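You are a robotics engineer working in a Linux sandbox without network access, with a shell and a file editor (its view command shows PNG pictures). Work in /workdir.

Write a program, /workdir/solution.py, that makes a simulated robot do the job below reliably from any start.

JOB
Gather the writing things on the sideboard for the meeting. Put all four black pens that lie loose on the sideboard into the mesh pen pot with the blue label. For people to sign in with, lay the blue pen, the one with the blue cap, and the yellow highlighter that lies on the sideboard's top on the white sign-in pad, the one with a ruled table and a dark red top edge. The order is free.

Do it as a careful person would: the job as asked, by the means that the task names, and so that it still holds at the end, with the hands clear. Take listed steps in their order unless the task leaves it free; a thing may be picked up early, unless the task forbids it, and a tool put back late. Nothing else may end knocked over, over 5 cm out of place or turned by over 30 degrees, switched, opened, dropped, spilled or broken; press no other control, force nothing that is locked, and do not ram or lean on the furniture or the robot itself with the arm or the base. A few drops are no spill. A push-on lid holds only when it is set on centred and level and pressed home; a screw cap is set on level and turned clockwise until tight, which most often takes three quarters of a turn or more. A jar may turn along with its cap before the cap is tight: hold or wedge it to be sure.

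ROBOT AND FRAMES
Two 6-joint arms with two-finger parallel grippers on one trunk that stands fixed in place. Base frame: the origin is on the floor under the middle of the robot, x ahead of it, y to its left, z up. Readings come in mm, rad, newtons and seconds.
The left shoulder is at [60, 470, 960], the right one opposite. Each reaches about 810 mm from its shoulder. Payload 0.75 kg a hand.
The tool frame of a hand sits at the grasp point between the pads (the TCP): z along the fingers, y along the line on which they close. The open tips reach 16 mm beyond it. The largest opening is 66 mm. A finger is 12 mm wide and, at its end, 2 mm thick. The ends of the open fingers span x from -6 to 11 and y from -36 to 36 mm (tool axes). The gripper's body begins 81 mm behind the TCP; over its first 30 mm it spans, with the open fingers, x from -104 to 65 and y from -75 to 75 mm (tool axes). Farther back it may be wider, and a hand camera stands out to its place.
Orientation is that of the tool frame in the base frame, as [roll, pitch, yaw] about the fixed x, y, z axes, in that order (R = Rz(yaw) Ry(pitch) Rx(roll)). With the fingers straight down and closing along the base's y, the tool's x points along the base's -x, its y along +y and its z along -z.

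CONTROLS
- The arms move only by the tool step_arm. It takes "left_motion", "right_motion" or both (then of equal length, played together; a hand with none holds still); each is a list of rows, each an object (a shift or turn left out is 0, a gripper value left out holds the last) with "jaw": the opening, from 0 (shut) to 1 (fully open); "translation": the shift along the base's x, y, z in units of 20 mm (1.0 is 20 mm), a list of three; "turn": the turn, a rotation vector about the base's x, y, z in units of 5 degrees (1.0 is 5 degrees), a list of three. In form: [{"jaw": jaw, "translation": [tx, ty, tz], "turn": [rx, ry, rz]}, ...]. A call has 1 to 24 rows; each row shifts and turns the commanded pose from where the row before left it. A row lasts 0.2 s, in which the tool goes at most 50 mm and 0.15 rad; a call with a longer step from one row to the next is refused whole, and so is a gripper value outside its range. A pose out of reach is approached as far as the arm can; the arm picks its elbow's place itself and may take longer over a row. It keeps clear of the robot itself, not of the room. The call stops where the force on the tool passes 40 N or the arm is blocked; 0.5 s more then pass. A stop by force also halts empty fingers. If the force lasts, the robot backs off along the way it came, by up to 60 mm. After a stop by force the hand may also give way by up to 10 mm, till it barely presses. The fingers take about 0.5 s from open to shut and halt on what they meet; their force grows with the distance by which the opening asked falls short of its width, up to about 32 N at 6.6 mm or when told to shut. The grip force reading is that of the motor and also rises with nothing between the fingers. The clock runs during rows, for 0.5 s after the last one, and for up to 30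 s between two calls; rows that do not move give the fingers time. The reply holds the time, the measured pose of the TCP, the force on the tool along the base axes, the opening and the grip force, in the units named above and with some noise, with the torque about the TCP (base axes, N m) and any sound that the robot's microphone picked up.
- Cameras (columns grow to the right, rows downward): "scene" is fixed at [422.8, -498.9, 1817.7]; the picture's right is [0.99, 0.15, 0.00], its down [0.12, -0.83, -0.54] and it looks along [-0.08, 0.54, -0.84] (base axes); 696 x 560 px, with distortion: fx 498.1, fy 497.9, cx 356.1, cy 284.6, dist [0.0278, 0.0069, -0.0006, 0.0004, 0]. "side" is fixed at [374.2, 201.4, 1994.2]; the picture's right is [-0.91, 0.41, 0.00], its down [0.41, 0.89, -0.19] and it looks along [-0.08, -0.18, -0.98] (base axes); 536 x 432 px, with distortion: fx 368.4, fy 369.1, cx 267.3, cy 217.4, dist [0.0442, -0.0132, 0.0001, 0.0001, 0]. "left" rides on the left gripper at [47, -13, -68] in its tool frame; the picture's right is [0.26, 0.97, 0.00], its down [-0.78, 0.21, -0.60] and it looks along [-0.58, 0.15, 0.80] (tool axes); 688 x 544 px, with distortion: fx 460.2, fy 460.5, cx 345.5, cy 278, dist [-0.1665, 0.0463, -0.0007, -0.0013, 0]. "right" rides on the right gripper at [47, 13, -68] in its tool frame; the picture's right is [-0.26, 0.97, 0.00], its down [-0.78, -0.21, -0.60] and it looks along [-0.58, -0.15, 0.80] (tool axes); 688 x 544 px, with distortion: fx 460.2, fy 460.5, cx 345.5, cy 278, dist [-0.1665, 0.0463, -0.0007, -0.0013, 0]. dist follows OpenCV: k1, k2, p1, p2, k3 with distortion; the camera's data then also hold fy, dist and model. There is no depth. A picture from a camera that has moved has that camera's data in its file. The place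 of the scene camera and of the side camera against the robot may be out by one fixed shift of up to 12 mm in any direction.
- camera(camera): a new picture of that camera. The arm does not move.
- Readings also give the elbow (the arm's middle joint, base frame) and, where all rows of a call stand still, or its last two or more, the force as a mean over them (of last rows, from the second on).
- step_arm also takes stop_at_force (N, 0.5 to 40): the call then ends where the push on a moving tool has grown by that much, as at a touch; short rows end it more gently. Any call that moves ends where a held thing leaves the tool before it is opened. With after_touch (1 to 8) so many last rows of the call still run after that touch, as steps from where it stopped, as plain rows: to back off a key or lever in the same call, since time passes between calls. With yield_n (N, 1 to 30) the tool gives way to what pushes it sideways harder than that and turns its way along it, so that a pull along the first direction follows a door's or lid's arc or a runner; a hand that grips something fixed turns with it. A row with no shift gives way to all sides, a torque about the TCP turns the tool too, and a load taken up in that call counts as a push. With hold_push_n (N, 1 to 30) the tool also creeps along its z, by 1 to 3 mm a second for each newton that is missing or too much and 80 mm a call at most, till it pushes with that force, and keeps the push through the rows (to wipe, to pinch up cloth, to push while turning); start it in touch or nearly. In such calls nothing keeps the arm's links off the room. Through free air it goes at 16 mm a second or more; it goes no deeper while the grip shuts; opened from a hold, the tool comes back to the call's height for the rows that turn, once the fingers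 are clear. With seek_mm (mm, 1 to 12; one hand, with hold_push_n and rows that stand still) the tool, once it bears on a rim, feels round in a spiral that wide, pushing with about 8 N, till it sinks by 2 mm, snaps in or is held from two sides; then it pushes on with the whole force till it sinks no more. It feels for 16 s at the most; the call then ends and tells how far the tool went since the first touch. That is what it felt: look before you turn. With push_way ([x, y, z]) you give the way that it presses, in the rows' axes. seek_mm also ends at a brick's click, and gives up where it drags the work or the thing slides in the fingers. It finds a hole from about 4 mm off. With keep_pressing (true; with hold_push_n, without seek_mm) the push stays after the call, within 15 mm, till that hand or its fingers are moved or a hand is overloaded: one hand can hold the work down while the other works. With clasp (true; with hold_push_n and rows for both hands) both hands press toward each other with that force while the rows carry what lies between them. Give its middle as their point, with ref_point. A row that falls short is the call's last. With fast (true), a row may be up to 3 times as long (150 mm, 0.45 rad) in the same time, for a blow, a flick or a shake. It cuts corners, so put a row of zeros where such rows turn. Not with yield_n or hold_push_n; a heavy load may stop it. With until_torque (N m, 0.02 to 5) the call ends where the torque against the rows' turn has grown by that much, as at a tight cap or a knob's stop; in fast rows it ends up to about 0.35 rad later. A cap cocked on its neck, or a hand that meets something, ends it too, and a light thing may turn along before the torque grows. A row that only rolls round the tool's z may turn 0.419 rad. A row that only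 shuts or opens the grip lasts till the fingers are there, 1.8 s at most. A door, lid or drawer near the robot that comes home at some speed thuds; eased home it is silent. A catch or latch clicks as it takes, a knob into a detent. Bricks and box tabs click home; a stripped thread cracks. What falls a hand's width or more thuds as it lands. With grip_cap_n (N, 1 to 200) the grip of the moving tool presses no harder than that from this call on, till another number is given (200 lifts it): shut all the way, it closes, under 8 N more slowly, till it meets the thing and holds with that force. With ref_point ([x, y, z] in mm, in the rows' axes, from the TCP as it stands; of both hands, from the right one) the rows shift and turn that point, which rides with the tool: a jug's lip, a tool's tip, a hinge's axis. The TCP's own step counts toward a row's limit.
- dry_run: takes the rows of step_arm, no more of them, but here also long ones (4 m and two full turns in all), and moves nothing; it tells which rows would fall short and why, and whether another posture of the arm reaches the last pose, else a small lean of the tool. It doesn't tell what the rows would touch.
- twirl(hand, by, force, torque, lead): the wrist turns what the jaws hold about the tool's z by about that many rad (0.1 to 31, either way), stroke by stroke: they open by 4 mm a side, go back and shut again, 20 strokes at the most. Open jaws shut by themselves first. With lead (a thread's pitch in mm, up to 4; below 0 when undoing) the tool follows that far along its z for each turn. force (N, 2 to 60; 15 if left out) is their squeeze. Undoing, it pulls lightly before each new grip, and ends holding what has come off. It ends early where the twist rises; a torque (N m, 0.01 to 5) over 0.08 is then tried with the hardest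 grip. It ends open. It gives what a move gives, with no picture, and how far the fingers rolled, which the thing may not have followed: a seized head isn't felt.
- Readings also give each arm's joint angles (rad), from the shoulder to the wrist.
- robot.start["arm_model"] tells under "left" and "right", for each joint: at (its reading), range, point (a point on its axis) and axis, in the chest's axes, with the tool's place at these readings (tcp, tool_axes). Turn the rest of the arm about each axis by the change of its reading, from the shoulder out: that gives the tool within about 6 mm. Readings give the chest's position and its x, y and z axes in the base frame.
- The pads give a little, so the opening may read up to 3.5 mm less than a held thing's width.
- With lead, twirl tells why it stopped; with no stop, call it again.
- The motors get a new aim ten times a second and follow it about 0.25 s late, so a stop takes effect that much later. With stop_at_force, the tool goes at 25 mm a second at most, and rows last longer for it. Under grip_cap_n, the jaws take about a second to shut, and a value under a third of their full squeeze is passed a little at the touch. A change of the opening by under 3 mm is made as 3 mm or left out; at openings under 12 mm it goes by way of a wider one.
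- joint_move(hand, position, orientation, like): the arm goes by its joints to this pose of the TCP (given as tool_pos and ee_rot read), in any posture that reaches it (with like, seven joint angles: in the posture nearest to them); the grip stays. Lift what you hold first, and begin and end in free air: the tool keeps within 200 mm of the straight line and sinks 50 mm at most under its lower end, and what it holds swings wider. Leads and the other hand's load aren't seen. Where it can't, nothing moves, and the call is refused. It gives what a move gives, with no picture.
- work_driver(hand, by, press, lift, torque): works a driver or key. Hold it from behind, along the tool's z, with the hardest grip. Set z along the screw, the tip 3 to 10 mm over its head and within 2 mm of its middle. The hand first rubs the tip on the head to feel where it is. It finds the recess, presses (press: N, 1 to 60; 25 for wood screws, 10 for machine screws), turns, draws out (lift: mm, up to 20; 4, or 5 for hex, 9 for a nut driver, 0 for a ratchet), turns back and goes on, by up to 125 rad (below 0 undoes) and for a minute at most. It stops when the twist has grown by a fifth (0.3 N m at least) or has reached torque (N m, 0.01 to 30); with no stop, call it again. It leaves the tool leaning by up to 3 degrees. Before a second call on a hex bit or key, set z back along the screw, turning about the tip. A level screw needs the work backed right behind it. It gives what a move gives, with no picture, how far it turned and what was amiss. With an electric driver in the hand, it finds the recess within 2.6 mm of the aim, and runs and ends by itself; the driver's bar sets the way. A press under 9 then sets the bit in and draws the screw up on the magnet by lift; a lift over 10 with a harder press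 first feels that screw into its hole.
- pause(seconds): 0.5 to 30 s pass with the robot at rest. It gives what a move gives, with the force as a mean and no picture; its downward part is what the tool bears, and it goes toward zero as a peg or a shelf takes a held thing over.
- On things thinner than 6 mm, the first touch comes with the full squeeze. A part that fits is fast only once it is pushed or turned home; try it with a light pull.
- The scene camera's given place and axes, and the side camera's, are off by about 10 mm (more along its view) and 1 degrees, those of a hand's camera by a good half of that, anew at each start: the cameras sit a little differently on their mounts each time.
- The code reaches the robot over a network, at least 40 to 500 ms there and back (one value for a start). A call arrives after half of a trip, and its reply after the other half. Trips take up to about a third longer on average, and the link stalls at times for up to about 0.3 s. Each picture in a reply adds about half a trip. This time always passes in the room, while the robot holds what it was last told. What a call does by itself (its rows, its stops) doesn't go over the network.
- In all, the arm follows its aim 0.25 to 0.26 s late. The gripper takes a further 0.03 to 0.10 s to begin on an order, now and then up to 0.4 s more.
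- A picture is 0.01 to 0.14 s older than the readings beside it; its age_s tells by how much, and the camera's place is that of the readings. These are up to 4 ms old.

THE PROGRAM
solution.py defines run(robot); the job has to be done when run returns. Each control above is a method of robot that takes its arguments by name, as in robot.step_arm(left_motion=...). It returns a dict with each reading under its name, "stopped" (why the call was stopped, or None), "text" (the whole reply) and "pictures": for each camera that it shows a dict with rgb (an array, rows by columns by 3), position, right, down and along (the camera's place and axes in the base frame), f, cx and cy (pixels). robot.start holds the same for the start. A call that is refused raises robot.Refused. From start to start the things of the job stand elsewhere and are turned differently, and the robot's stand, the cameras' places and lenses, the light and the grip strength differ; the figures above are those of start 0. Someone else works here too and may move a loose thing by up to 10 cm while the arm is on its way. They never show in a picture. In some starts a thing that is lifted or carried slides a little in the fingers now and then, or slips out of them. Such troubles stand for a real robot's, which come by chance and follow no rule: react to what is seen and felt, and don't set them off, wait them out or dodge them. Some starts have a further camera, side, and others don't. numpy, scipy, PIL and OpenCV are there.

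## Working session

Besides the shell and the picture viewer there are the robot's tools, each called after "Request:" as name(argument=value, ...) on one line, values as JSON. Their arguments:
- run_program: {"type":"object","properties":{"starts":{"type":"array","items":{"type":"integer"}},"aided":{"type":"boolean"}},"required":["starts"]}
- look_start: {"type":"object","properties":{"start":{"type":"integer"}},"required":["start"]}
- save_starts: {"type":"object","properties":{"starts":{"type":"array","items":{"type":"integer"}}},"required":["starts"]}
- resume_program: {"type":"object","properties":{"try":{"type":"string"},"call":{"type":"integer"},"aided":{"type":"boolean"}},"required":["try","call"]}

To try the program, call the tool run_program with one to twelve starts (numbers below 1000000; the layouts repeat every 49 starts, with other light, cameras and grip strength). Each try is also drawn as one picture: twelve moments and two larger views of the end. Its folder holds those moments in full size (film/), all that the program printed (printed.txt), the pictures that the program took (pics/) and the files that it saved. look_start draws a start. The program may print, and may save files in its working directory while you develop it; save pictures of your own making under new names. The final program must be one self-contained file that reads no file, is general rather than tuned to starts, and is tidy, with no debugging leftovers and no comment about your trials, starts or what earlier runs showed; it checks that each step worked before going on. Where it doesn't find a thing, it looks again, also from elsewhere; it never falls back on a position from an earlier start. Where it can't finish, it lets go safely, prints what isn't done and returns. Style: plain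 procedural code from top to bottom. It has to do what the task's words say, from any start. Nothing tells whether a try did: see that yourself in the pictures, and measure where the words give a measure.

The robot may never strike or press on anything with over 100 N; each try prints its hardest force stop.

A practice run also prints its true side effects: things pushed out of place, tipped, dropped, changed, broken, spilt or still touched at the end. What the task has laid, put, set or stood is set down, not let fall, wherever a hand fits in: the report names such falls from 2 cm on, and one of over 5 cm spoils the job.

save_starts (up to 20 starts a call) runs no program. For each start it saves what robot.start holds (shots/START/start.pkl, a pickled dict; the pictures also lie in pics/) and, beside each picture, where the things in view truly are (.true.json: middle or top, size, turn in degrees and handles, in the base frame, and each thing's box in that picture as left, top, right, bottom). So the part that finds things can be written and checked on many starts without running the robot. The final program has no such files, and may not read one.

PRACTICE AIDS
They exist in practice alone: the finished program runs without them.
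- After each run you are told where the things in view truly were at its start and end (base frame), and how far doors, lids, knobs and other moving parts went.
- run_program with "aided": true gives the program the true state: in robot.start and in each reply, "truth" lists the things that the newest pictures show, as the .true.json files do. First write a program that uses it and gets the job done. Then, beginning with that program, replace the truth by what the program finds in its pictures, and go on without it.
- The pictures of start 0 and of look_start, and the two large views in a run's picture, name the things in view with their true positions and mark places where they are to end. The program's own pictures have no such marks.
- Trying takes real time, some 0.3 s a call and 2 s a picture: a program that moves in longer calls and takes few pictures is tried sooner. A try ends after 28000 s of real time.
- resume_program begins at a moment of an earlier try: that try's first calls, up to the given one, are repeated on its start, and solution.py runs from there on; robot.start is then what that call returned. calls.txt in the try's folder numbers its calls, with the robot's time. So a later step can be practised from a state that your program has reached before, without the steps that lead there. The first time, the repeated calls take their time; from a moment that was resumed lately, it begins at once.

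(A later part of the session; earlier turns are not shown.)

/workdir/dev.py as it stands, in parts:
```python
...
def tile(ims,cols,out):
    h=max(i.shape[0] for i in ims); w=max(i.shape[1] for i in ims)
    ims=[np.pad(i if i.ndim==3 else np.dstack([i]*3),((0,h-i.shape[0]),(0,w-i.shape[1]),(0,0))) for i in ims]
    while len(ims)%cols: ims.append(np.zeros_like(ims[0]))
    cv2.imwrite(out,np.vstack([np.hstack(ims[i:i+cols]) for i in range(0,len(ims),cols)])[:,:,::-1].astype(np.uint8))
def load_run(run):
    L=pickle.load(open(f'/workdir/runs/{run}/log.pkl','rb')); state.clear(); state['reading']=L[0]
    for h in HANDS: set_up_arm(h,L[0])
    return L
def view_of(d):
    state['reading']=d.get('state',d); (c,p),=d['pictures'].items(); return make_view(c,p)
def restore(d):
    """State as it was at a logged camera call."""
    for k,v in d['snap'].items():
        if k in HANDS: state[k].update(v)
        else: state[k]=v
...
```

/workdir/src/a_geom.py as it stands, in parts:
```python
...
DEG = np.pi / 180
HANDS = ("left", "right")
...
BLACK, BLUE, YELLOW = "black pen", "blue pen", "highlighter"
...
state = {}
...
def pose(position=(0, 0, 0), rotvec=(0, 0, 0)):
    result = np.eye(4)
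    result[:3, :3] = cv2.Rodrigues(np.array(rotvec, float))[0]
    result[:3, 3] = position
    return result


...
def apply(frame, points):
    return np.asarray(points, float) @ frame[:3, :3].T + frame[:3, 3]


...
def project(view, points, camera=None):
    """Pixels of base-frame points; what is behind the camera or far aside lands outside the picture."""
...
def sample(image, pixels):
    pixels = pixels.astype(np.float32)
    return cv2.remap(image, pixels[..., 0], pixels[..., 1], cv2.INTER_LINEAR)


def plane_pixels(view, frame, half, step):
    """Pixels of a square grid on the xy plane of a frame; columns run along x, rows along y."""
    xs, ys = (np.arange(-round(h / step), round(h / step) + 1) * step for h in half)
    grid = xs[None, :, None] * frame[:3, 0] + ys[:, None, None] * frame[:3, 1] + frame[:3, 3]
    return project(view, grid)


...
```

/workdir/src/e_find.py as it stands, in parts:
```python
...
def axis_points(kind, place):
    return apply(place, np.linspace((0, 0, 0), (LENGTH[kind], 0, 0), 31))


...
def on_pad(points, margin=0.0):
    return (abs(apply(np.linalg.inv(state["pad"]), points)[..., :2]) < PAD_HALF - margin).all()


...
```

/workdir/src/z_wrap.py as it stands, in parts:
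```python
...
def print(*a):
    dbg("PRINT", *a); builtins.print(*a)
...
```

View /workdir/v/a.png

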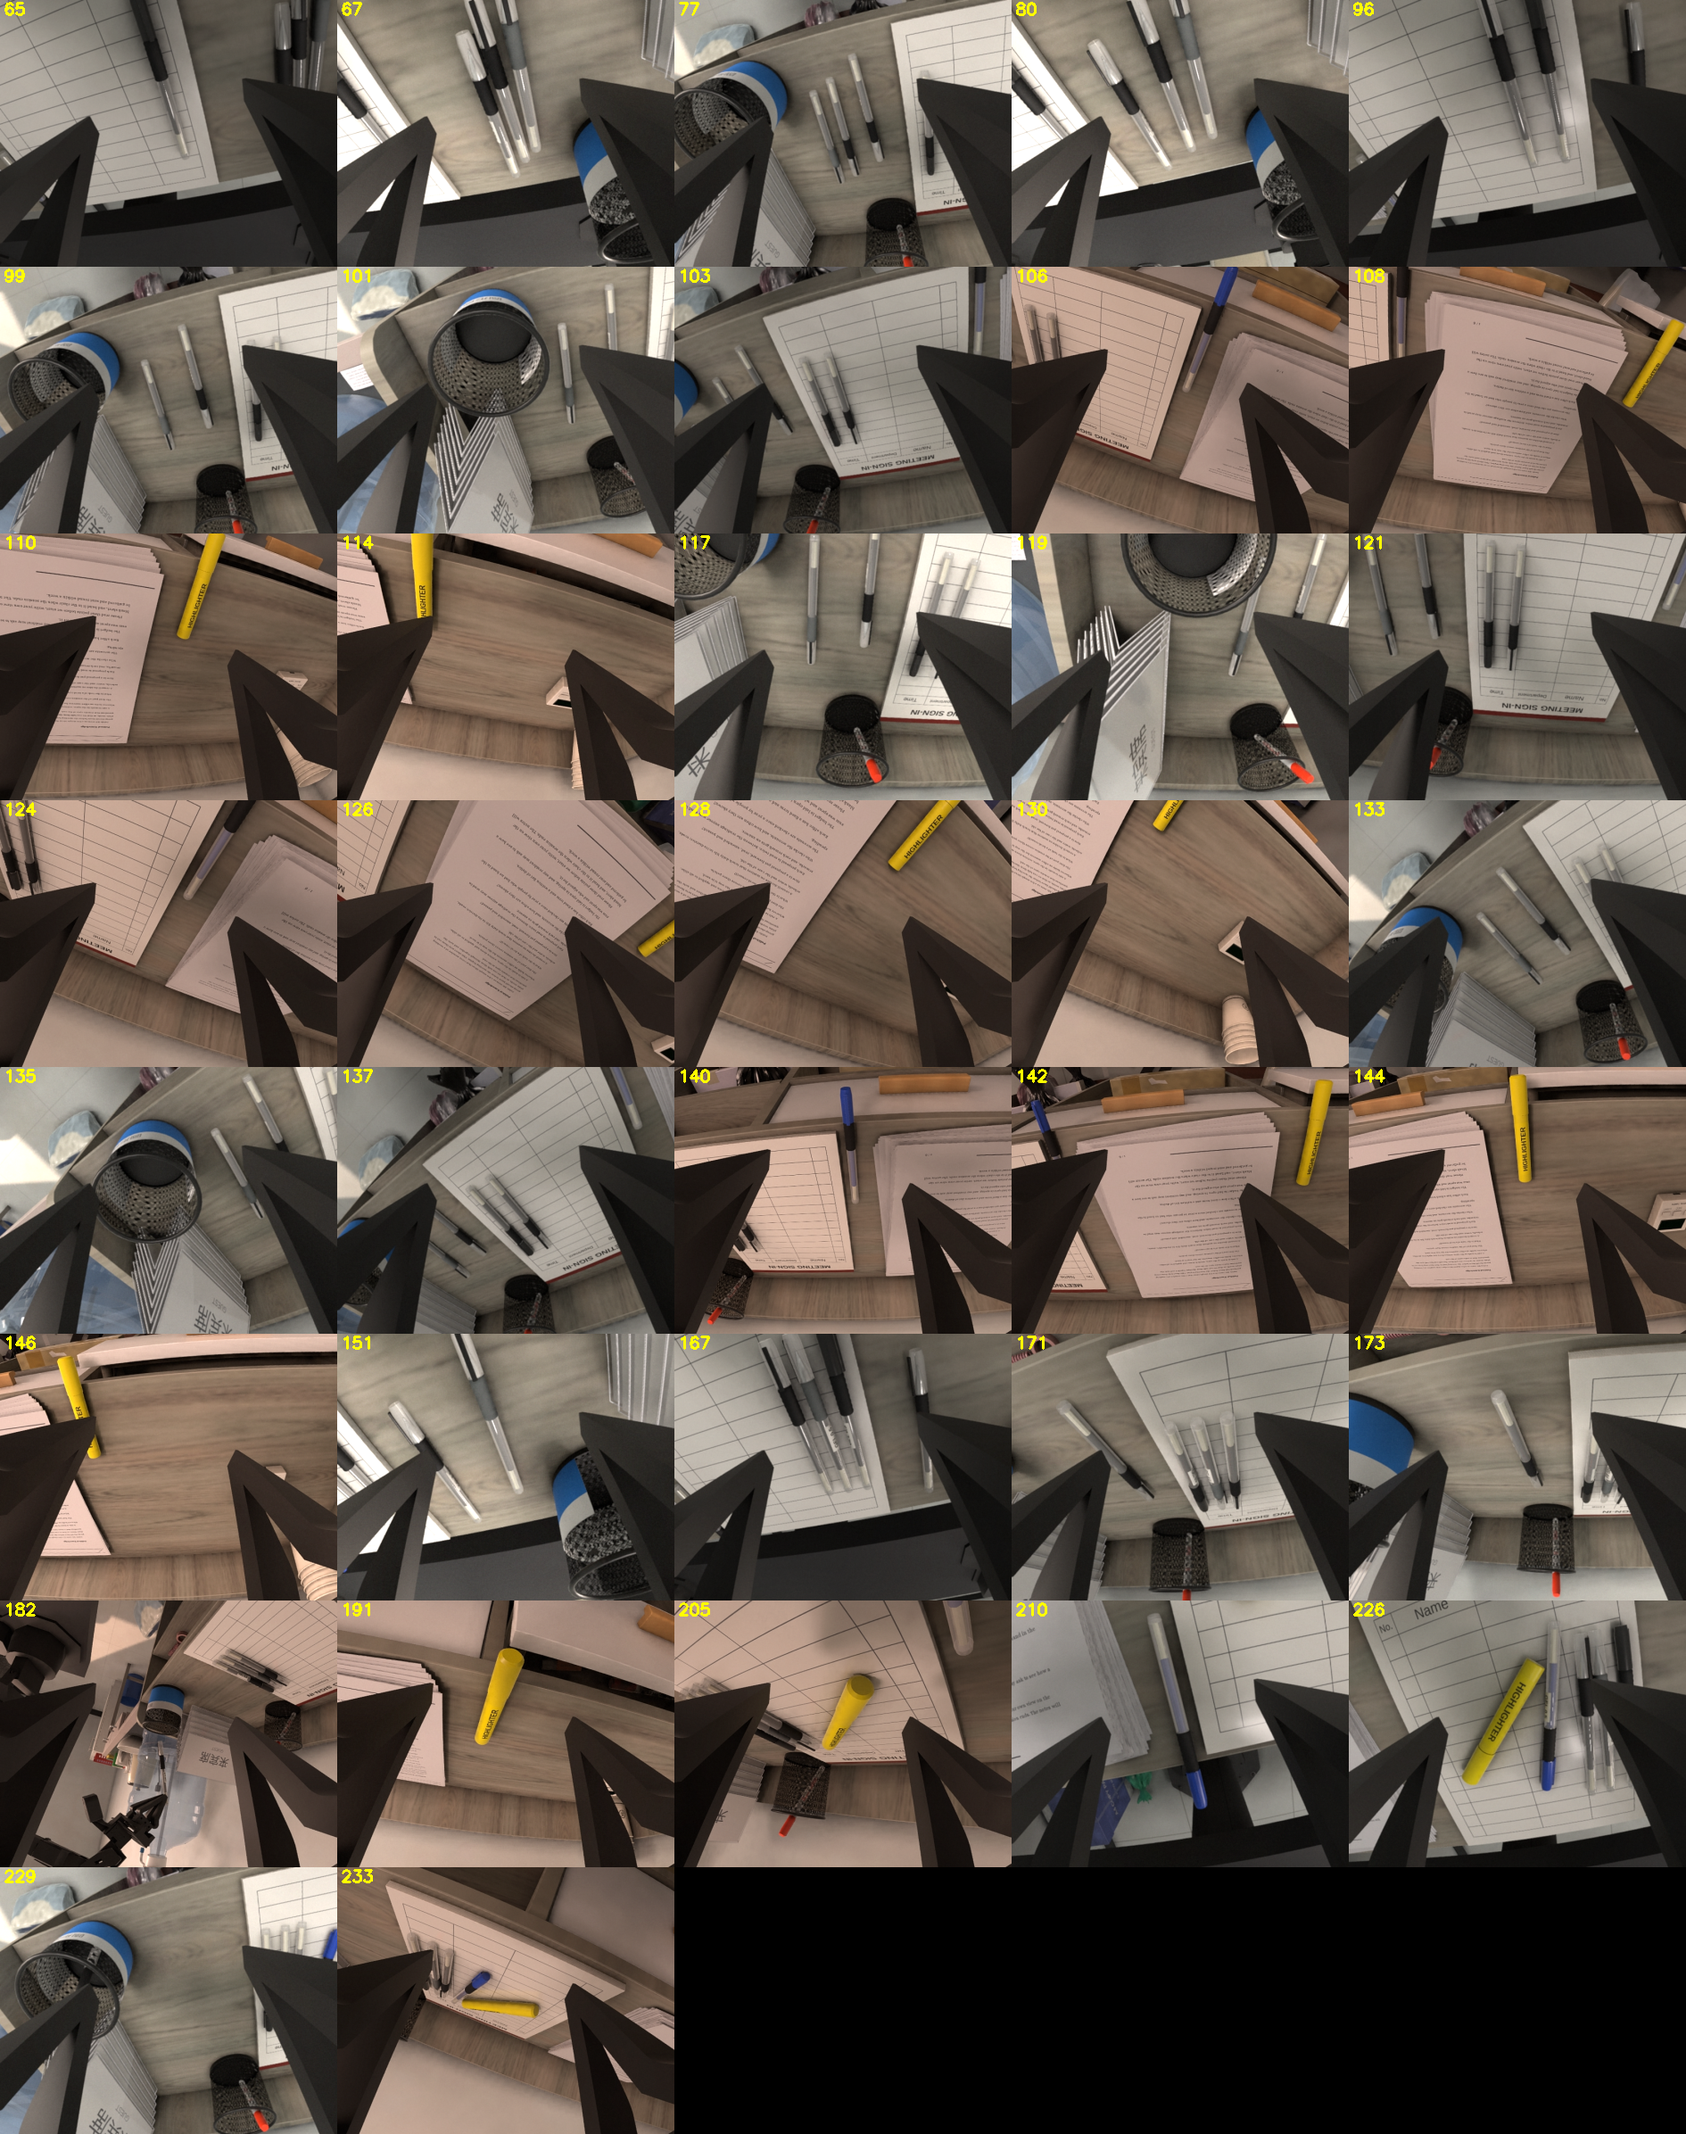

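```bash
cd /workdir && cat >> dev.py <<'E'
def run_views(run):
    """Hand views of an aided run after calibration, each with the true pens in the world frame."""
    L=load_run(run); restore(L[-1]); tp=[t for t in L[0]['truth'] if t['name']=='sign-in pad'][0]
    if 'top' not in state: state['top']=state['pad']@pose((0,0,-8))
    G=state['top']@pose(-np.array(tp['centre'])+(0,0,4)); pad=state['pad']; out=[]
    for i,d in enumerate(L):
        if d['call']=='camera' and d['kw']['camera'] in HANDS and state[d['kw']['camera']]['tips'] is not None:
            v=view_of(d); v['i']=i; v['run']=run; v['pens']=[]; v['pad']=pad; v['top']=state['top']
            v['pots']=[{'at':apply(G,t['centre'])[:2],'full':True} for t in L[0]['truth'] if t['name']=='blue-labelled pen pot']+[{'at':apply(state['top'],(143,-148,0))[:2],'full':True}]
            for t in d['truth']:
                if t['name']=='gel pen' and abs(t['tilt']-90)<4 and t['centre'][2]<916:
                    v['pens'].append((G@pose(t['centre'],(0,0,(t['yaw']-90)*DEG))@pose((-67,0,0))))
            v['caps']=[apply(G,t['centre']) for t in d['truth'] if t['name']=='pen cap']
            out.append(v)
    return out
E
cat > t28.py <<'E'
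from dev import *
ims=[]
for run in sys.argv[2:]:
  for v in run_views(run):
    for p in v['pens']:
        fr=sample(v['free'],project(v,axis_points(BLACK,p))[None])[0]
        d=np.linalg.norm(v['pose'][:3,3]-apply(p,(60,0,0)))
        if fr[:25].min()>0.99 and d<380 and (on_pad(apply(p,(60,0,0)))==(sys.argv[1]=='pad')):
            im=sample(v['rgb'],plane_pixels(v,p@pose((70,0,0)),(85,14),0.5)); im=np.clip(im*(200/np.percentile(im,90)),0,255).astype(np.uint8)
            cv2.putText(im,f"{run[9:]} {v['i']} {d:.0f}",(2,10),0,0.35,(255,0,0),1); ims.append(im)
print(len(ims)); tile([cv2.resize(i,None,fx=1.25,fy=1.25) for i in ims[::1+len(ims)//88]],4,'v/a.png')
E
python t28.py pad 009_start1 009_start16
```

```text
85
```

View /workdir/v/a.png

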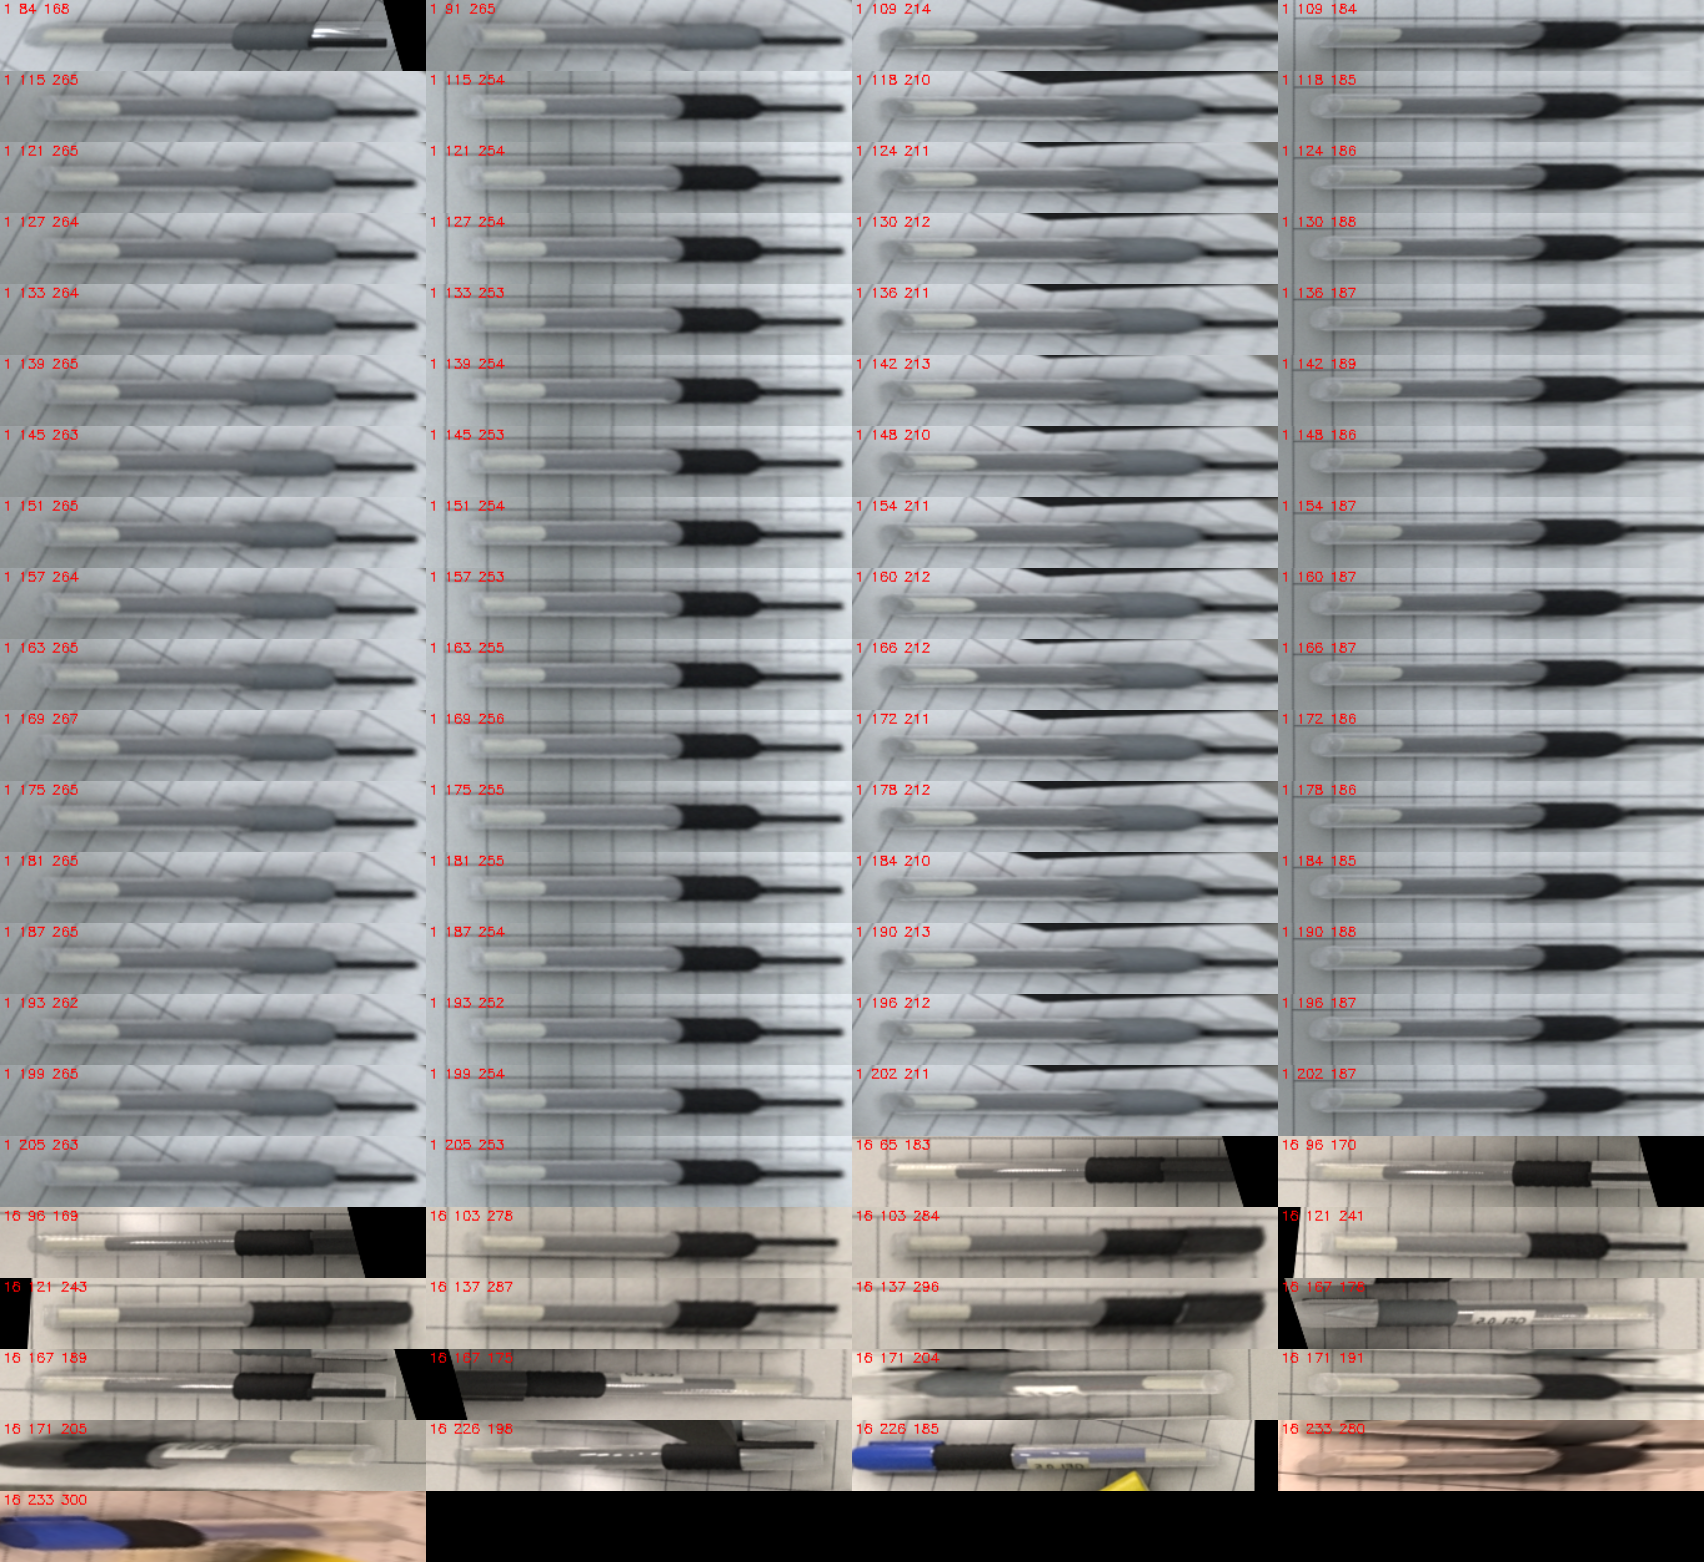

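```bash
cd /workdir; wc -l src/*.py; cat src/a_geom.py src/b_pad.py
```

```text
  244 src/a_geom.py
  132 src/b_pad.py
   67 src/c_move.py
   78 src/d_calib.py
  188 src/e_find.py
  175 src/g_plan.py
  252 src/h_act.py
   95 src/y_main.py
   74 src/z_wrap.py
 1305 total
"""Put the four black pens into the blue-labelled pot and lay the blue pen and the highlighter on the sign-in pad.

The arms' readings are some degrees off, so each arm first calibrates itself on the ruled pad.
Lengths are in mm and angles in rad; a pose is a 4 x 4 matrix in the base frame.
"""
import itertools

import cv2
import numpy as np
from scipy import ndimage
from scipy.optimize import least_squares, minimize
from scipy.spatial.transform import Rotation

DEG = np.pi / 180
HANDS = ("left", "right")
WORK_MIDDLE = (550, 0, 908)  # where the search for the pad begins
TALLEST = 215.0  # height over the top that clears all things on it
WALL = 175.0  # how far the top is free behind the pad's middle
MOST_STEPS = 40

# The pad in its own frame: the origin is in the middle of its top, and x points to the red edge.
PAD_HALF = np.array([148.5, 105.0])
PAD_THICK = 8.0
PAD_RED_FROM = 138.5
PAD_ROWS = np.linspace(-133.6, 107.0, 15)
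PAD_COLUMNS = np.array([-92.3, -46.1, 8.5, 75.7, 92.5])

# A thing's frame lies on its axis at one end, with x toward the other. A pen's lies at the tail.
BLACK, BLUE, YELLOW = "black pen", "blue pen", "highlighter"
LENGTH = {BLACK: 147.0, BLUE: 147.0, YELLOW: 124.0}
RADIUS = {BLACK: 4.7, BLUE: 4.7, YELLOW: 8.0}
BLACK_PENS = 4
POT_RADIUS = 44.0
POT_HEIGHT = 98.0
POT_FLOOR = 4.0
FULL_POT = (54.0, 138.0)  # radius and height of a pot with pens standing in it

# The hand in its tool frame.
JAW_MAX = 66.0
TIP_Z = 16.0
TIP_CORNERS = np.array([[6.0, -33.0, 16.0], [6.0, 33.0, 16.0]])
# The corners of three cuts through the left finger of a shut hand.
FINGER_CUTS = np.array([[(-4.3, 0, 16), (6, 0, 16), (-4.3, 1.2, 16), (6, 1.2, 16)],
                        [(-23, 5, -37), (19.5, 5, -37), (-14, 32, -37), (14, 32, -37)],
                        [(-28, 7, -60), (25, 7, -60), (-14, 35, -60), (14, 35, -60)]])
# The rest of the hand as boxes: rail, bracket, body and camera.
HAND_BOXES = [((-19, -78, -104), (24, 78, -78)), ((-104, -24, -138), (-32, 24, -100)),
              ((-32, -30, -200), (24, 30, -104)), ((24, -26, -104), (65, 26, -70))]
# Half of the band within which friction holds each joint still.
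JOINT_PLAY = np.array([3.5, 16.0, 11.0, 4.0, 8.0, 3.5]) / 1000

# How far an arm may differ from its readings: joint angles, shoulder, links, and the camera's shift and turn.
ARM_SPREAD = np.array([0.04, 0.03, 0.03, 0.05, 0.05, 0.06] + [30.0, 30.0, 15.0] + [3.0] * 3 + [5.0] * 3 + [0.012] * 3)

state = {}


class Trouble(Exception):
    """A step that didn't work."""


# ---------------------------------------------------------------- poses and kinematics

def pose(position=(0, 0, 0), rotvec=(0, 0, 0)):
    result = np.eye(4)
    result[:3, :3] = cv2.Rodrigues(np.array(rotvec, float))[0]
    result[:3, 3] = position
    return result


def turn(axis, angle):
    return pose(rotvec=np.eye(3)["xyz".index(axis)] * angle)


def apply(frame, points):
    return np.asarray(points, float) @ frame[:3, :3].T + frame[:3, 3]


def rotvec_between(start, end):
    return Rotation.from_matrix(end[:3, :3] @ start[:3, :3].T).as_rotvec()


def heading(frame):
    return np.arctan2(frame[1, 0], frame[0, 0])


def wrapped(angle):
    return (angle + np.pi) % (2 * np.pi) - np.pi


def hand_pose(tcp, yaw=0.0, pitch=0.0, roll=0.0):
    """Fingers down, then pitched to point ahead, rolled to point left, and yawed."""
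    return pose(tcp) @ turn("z", yaw) @ turn("x", roll) @ turn("y", np.pi - pitch)


def read_pose(hand):
    reading = state["reading"]
    return pose(reading[hand + "_tool_pos"], Rotation.from_euler("xyz", reading[hand + "_ee_rot"]).as_rotvec())


def forward(shape, q):
    """The tool's pose at joint angles q. An arm's shape is its shoulder's place and its three links' lengths."""
    upper, fore, wrist = (pose((0, 0, length)) for length in shape[3:])
    return (pose(shape[:3], (0, 0, q[0])) @ turn("y", q[1]) @ upper @ turn("y", q[2]) @ fore
            @ turn("z", q[3]) @ turn("y", q[4]) @ turn("z", q[5]) @ wrist)


def inverse(shape, tool):
    """Joint angles with the elbow up. Out of reach, the arm comes out straight."""
    upper, fore, wrist = shape[3:]
    span = tool[:3, 3] - wrist * tool[:3, 2] - shape[:3]
    bend = np.arccos(np.clip((span @ span - upper ** 2 - fore ** 2) / (2 * upper * fore), -1, 1))
    swing = np.arctan2(span[1], span[0])
    lean = np.arctan2(np.hypot(*span[:2]), span[2]) - np.arctan2(fore * np.sin(bend), upper + fore * np.cos(bend))
    rest = (turn("z", swing) @ turn("y", lean + bend)).T[:3, :3] @ tool[:3, :3]
    return np.array([swing, lean, bend, np.arctan2(rest[1, 2], rest[0, 2]),
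                     np.arccos(np.clip(rest[2, 2], -1, 1)), np.arctan2(rest[2, 1], -rest[2, 0])])


def read_joints(hand):
    return inverse(state[hand]["shape"], read_pose(hand))


def set_up_arm(hand, start):
    """Take the arm's shape, its joint limits and its camera's mount from the start data."""
    model = start["arm_model"][hand]
    points = np.array(model["point"] + [model["tcp"]])[[1, 3, 5, 7]]
    shape = np.r_[points[0] + start["chest position"], np.linalg.norm(np.diff(points, axis=0), axis=1)]
    arm = state[hand] = {"shape": shape, "errors": np.zeros(18), "play": np.zeros(6), "views": [], "tips": None}
    limits = np.delete(model["range"], 2, axis=0)
    limits[1:3] += (read_joints(hand) - np.delete(model["at"], 2))[1:3, None]
    limits[2, 0] = 0.3   # clear of the straight elbow
    limits[4, 0] = 0.25  # and of the straight wrist
    arm["limits"] = limits
    arm["mount"] = np.linalg.inv(read_pose(hand)) @ told_camera(start["pictures"][hand])["pose"]


def pose_at(hand, q, errors=None):
    """Where the tool really is at these joint readings."""
    errors = state[hand]["errors"] if errors is None else errors
    return forward(state[hand]["shape"] + errors[6:12], q + errors[:6])


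def true_pose(hand):
    return pose_at(hand, read_joints(hand))


def joints_for(hand, tool):
    errors = state[hand]["errors"]
    return inverse(state[hand]["shape"] + errors[6:12], tool) - errors[:6]


def joint_margin(hand, tool):
    q, limits = joints_for(hand, tool), state[hand]["limits"]
    return min((q - limits[:, 0]).min(), (limits[:, 1] - q).min())


# ---------------------------------------------------------------- cameras

def told_camera(picture):
    axes = np.array([picture["right"], picture["down"], picture["along"]], float).T
    return {"pose": pose(picture["position"], Rotation.from_matrix(axes).as_rotvec()),
            "focal": np.array([picture["f"], picture.get("fy", picture["f"])]),
            "centre": np.array([picture["cx"], picture["cy"]]),
            "dist": np.array(picture.get("dist", np.zeros(5)), float),
            "rgb": picture["rgb"], "free": np.ones(picture["rgb"].shape[:2], np.float32)}


def project(view, points, camera=None):
    """Pixels of base-frame points; what is behind the camera or far aside lands outside the picture."""
    camera = view["pose"] if camera is None else camera
    local = (np.asarray(points, float) - camera[:3, 3]) @ camera[:3, :3]
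    depth = np.maximum(local[..., 2], 1e-3)
    x, y = local[..., 0] / depth, local[..., 1] / depth
    r2 = np.minimum(x * x + y * y, 2.0)
    k1, k2, p1, p2, k3 = view["dist"]
    radial = 1 + r2 * (k1 + r2 * (k2 + r2 * k3))
    bent = np.stack([x * radial + 2 * p1 * x * y + p2 * (r2 + 2 * x * x),
                     y * radial + 2 * p2 * x * y + p1 * (r2 + 2 * y * y)], -1)
    return np.clip(bent * view["focal"] + view["centre"], -5000, 5000)


def sample(image, pixels):
    pixels = pixels.astype(np.float32)
    return cv2.remap(image, pixels[..., 0], pixels[..., 1], cv2.INTER_LINEAR)


def plane_pixels(view, frame, half, step):
    """Pixels of a square grid on the xy plane of a frame; columns run along x, rows along y."""
    xs, ys = (np.arange(-round(h / step), round(h / step) + 1) * step for h in half)
    grid = xs[None, :, None] * frame[:3, 0] + ys[:, None, None] * frame[:3, 1] + frame[:3, 3]
    return project(view, grid)


def log_colours(view):
    if "log" not in view:
        view["log"] = np.log(view["rgb"].astype(np.float32) + 8)
    return view["log"]


def mount_pose(hand, errors=None):
    errors = state[hand]["errors"] if errors is None else errors
    return state[hand]["mount"] @ pose(errors[12:15], errors[15:])


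def finger_pieces(opening):
    """Points that span the convex pieces of both fingers."""
    for side, first in itertools.product((-1, 1), range(len(FINGER_CUTS) - 1)):
        corners = (FINGER_CUTS[first:first + 2].reshape(-1, 3) + (0, opening / 2, 0)) * (1, side, 1)
        yield np.linspace(corners[:, None], corners[None], 6).reshape(-1, 3)


def finger_mask(view, mount):
    """The part of a hand camera's picture that its own fingers cover."""
    covered = np.zeros(view["rgb"].shape[:2], np.uint8)
    for points in finger_pieces(view["opening"]):
        pixels = project(view, points, mount)
        cv2.fillConvexPoly(covered, cv2.convexHull(np.round(pixels).astype(np.int32)), 1)
    return covered


def place_view(view):
    """Give a hand camera's picture the pose and the finger mask that follow from the present calibration."""
    hand = view["hand"]
    view["pose"] = pose_at(hand, view["q"]) @ mount_pose(hand)
    brush = cv2.getStructuringElement(cv2.MORPH_ELLIPSE, (61, 61) if state[hand]["tips"] is None else (9, 9))
    view["free"] = 1 - cv2.dilate(finger_mask(view, mount_pose(hand)), brush).astype(np.float32)


def make_view(name, picture):
    view = told_camera(picture)
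    if name in HANDS:
        tool = view["pose"] @ np.linalg.inv(state[name]["mount"])
        view.update(hand=name, q=inverse(state[name]["shape"], tool), opening=state["reading"][name + "_opening"])
        place_view(view)
    else:
        view["pose"] = state.get(name, view["pose"])
    return view


def look(name):
    return make_view(name, state["robot"].camera(camera=name)["pictures"][name])


# ---------------------------------------------------------------- finding the pad

def plain_light(view):
    """The picture's brightness without thin dark lines."""
    return cv2.morphologyEx(log_colours(view)[..., 1], cv2.MORPH_CLOSE, np.ones((5, 5)))


def match_pad(view):
    """Search a room camera's picture for a white sheet of the pad's size with a red edge."""
    step, reach, guess = 3.0, 450, pose(WORK_MIDDLE)
    colours = log_colours(view)
    red = cv2.blur(colours[..., 0] - np.maximum(colours[..., 1], colours[..., 2]), (3, 3))
    layers = np.dstack([plain_light(view), np.clip(red - np.median(red) - 0.1, 0, 0.3), view["free"]])
    flat = sample(layers, plane_pixels(view, guess, [reach + 190] * 2, step))
    long_side, short_side = (2 * PAD_HALF / step).astype(int)
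    front, back, side = (int(round(v / step)) for v in (PAD_HALF[0], PAD_RED_FROM, PAD_HALF[1]))
    middle = flat.shape[0] // 2
    border = middle - int(reach / step)
    best = (-np.inf, guess)
    for yaw in np.arange(-180, 180, 4.0):
        light, red, free = cv2.split(cv2.warpAffine(flat, cv2.getRotationMatrix2D((middle, middle), yaw, 1), flat.shape[:2]))
        free = cv2.erode(free, np.ones((5, 5))) > 0.99
        light = cv2.GaussianBlur(light, (0, 0), 1.0)
        across = cv2.blur(np.clip(cv2.Sobel(light, -1, 1, 0) / 8, -0.12, 0.12) * free, (1, short_side))
        along = cv2.blur(np.clip(cv2.Sobel(light, -1, 0, 1) / 8, -0.12, 0.12) * free, (long_side, 1))
        strip = cv2.blur(red * free, (3, short_side))
        score = (np.roll(across, front, 1) - np.roll(across, -back, 1) + np.roll(strip, -back - 2, 1)
                 + np.roll(along, side, 0) - np.roll(along, -side, 0))
        _, top, _, cell = cv2.minMaxLoc(score[border:-border, border:-border])
        if top > best[0]:
            best = (top, guess @ turn("z", yaw * DEG) @ pose((*(np.array(cell) + border - middle) * step, 0)))
    return best[1]


def pad_marks(rules):
    """Points on the pad's outline and rules, their outward normals, and which of them are on rules."""
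    marks = []
    for y in np.arange(-98, 99, 5.0):
        marks += [(-PAD_HALF[0], y, -1, 0, 0), (PAD_RED_FROM, y, 1, 0, 0)]
    for x in np.arange(-142, 134, 5.0):
        marks += [(x, -PAD_HALF[1], 0, -1, 0), (x, PAD_HALF[1], 0, 1, 0)]
    if rules:
        marks += [(x, y, 1, 0, 1) for x in PAD_ROWS for y in np.arange(-86, 87, 9.0) if abs(y - PAD_COLUMNS).min() > 3]
        marks += [(x + dx, y, 0, 1, 1) for y in PAD_COLUMNS for x in PAD_ROWS[:-2] for dx in (4.5, 8.6, 12.7)]
    marks = np.array(marks)
    zero = np.zeros(len(marks))
    return np.c_[marks[:, :2], zero], np.c_[marks[:, 2:4], zero], marks[:, 4:] > 0


def catch_pad(view, pad):
    """Try many camera poses round the expected one, and keep the one that fits the pad's outline best."""
    random = np.random.default_rng(0)
    spread = np.array([15.0] * 3 + [3 * DEG] * 3)
    layers = np.dstack([cv2.GaussianBlur(plain_light(view), (0, 0), 1.5), view["free"]])
    points, normals, _ = (values[::3] for values in pad_marks(False))
    best = np.zeros((1, 6))
    for count, width, scatter in ((12000, 9, 1.0), (4000, 6, 0.4), (3000, 4, 0.2), (3000, 2.5, 0.1), (2000, 1.5, 0.05)):
        trials = best[random.integers(len(best), size=count)] + scatter * spread * random.normal(size=(count, 6))
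        axes = Rotation.from_rotvec(trials[:, 3:]).as_matrix()
        inside, outside = (
            sample(layers, project(view, (apply(np.linalg.inv(view["pose"]) @ pad, points + side * width * normals)
                                          - trials[:, None, :3]) @ axes, np.eye(4))) for side in (-1, 1))
        seen = np.minimum(inside[..., 1], outside[..., 1]) > 0.99
        score = np.where(seen, np.clip((inside - outside)[..., 0] / 0.2, 0, 1), 0.4).sum(1)
        best = trials[np.argsort(0.3 * ((trials / spread) ** 2).sum(1) - score)[:40]]
    return view["pose"] @ pose(best[0, :3], best[0, 3:])


def find_edges(view, camera, pad, reach, rules):
    """Search across the pad's expected lines. Returns what is found, and how many of the marks are in sight."""
    points, normals, on_rule = pad_marks(rules)
    pixels = project(view, apply(pad, points), camera)
    along = project(view, apply(pad, points + np.cross((0, 0, 1), normals)), camera) - pixels
    along /= np.linalg.norm(along, axis=1, keepdims=True) + 1e-9
    across = along[:, ::-1] * (1, -1)
    scale = ((project(view, apply(pad, points + normals), camera) - pixels) * across).sum(1, keepdims=True)
    across *= np.sign(scale)
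    offsets = np.arange(-40, 40.1, 0.5)
    lines = pixels[:, None] + offsets[:, None] * across[:, None]
    light = log_colours(view)[..., 1] if rules else plain_light(view)
    profile = np.mean([sample(light, lines + t * along[:, None]) for t in range(-3, 4)], axis=0)
    response = np.where(on_rule, 25 * ndimage.gaussian_filter1d(profile, 2, order=2),
                        -5 * ndimage.gaussian_filter1d(profile, 2, order=1))
    free = ndimage.minimum_filter1d(sample(view["free"], lines), 17) > 0.99
    response *= free & (abs(offsets) <= np.clip(reach * abs(scale), 1.5, 36))
    rows, peak = np.arange(len(points)), np.clip(response.argmax(1), 1, len(offsets) - 2)
    before, top, after = (response[rows, peak + k] for k in (-1, 0, 1))
    found = (top > 0.07) & (before > 0) & (after > 0)
    offset = offsets[peak] + 0.25 * (before - after) / np.minimum(before - 2 * top + after, -1e-9)
    edges = apply(pad, points[found]), (pixels + offset[:, None] * across)[found], across[found]
    return edges, free[:, len(offsets) // 2].sum()


def trace_pad(view, camera, pad):
    """Fit a camera's pose to the pad's lines. Returns it with its covariance and the share of lines that agree."""
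    spread = np.array([20.0] * 3 + [3 * DEG] * 3)

    def misfit(x):
        points, pixels, across = edges
        return np.r_[((project(view, points, camera @ pose(x[:3], x[3:])) - pixels) * across).sum(1), x / spread]

    for reach, rules in ((7, False), (5, True), (3, True), (2, True)):
        edges, in_sight = find_edges(view, camera, pad, reach, rules)
        if len(edges[0]) < 25:
            return camera, np.diag(spread ** 2), 0.0
        fit = least_squares(misfit, np.zeros(6), x_scale=spread, loss="soft_l1", f_scale=reach / 6, max_nfev=15)
        camera = camera @ pose(fit.x[:3], fit.x[3:])
    return camera, np.linalg.inv(fit.jac.T @ fit.jac), (abs(fit.fun[:-6]) < 0.8).sum() / max(in_sight, 100)


def find_finger_tips(views):
    """Pixels of the open fingers' tip corners. The brightest of several pictures shows only the fingers dark."""
    light = np.max([cv2.GaussianBlur(log_colours(view)[..., 1], (0, 0), 0.8) for view in views], axis=0)
    mount = state[views[0]["hand"]]["mount"]
    shape = finger_mask(views[0], mount).astype(np.float32)
    outline = cv2.GaussianBlur(shape, (0, 0), 6) - cv2.GaussianBlur(shape, (0, 0), 1.5)
    tips, zoom, half, reach = [], 4, 10, 80
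    for corner, side in zip(TIP_CORNERS, (-1, 1)):
        x, y = project(views[0], corner, mount).astype(int)
        around = light[y - 20 - reach:y + 55 + reach, x - 40 - reach:x + 40 + reach]
        match = cv2.matchTemplate(around, outline[y - 20:y + 55, x - 40:x + 40], cv2.TM_CCOEFF)
        x, y = np.array(cv2.minMaxLoc(match)[3]) - reach + (x, y)
        patch = cv2.resize(np.exp(light[y - half:y + half, x - half:x + half]), None, fx=zoom, fy=zoom)
        dark = np.uint8(patch <= np.percentile(patch, (5, 50)).mean())
        rows, columns = np.nonzero(cv2.morphologyEx(dark, cv2.MORPH_OPEN, np.ones((5, 5))))
        if not len(rows):
            return None
        tip = np.argmin(rows + side * columns)
        tips.append((np.array([columns[tip], rows[tip]]) + 0.5) / zoom - 0.5 + (x - half, y - half))
    return np.array(tips)
```

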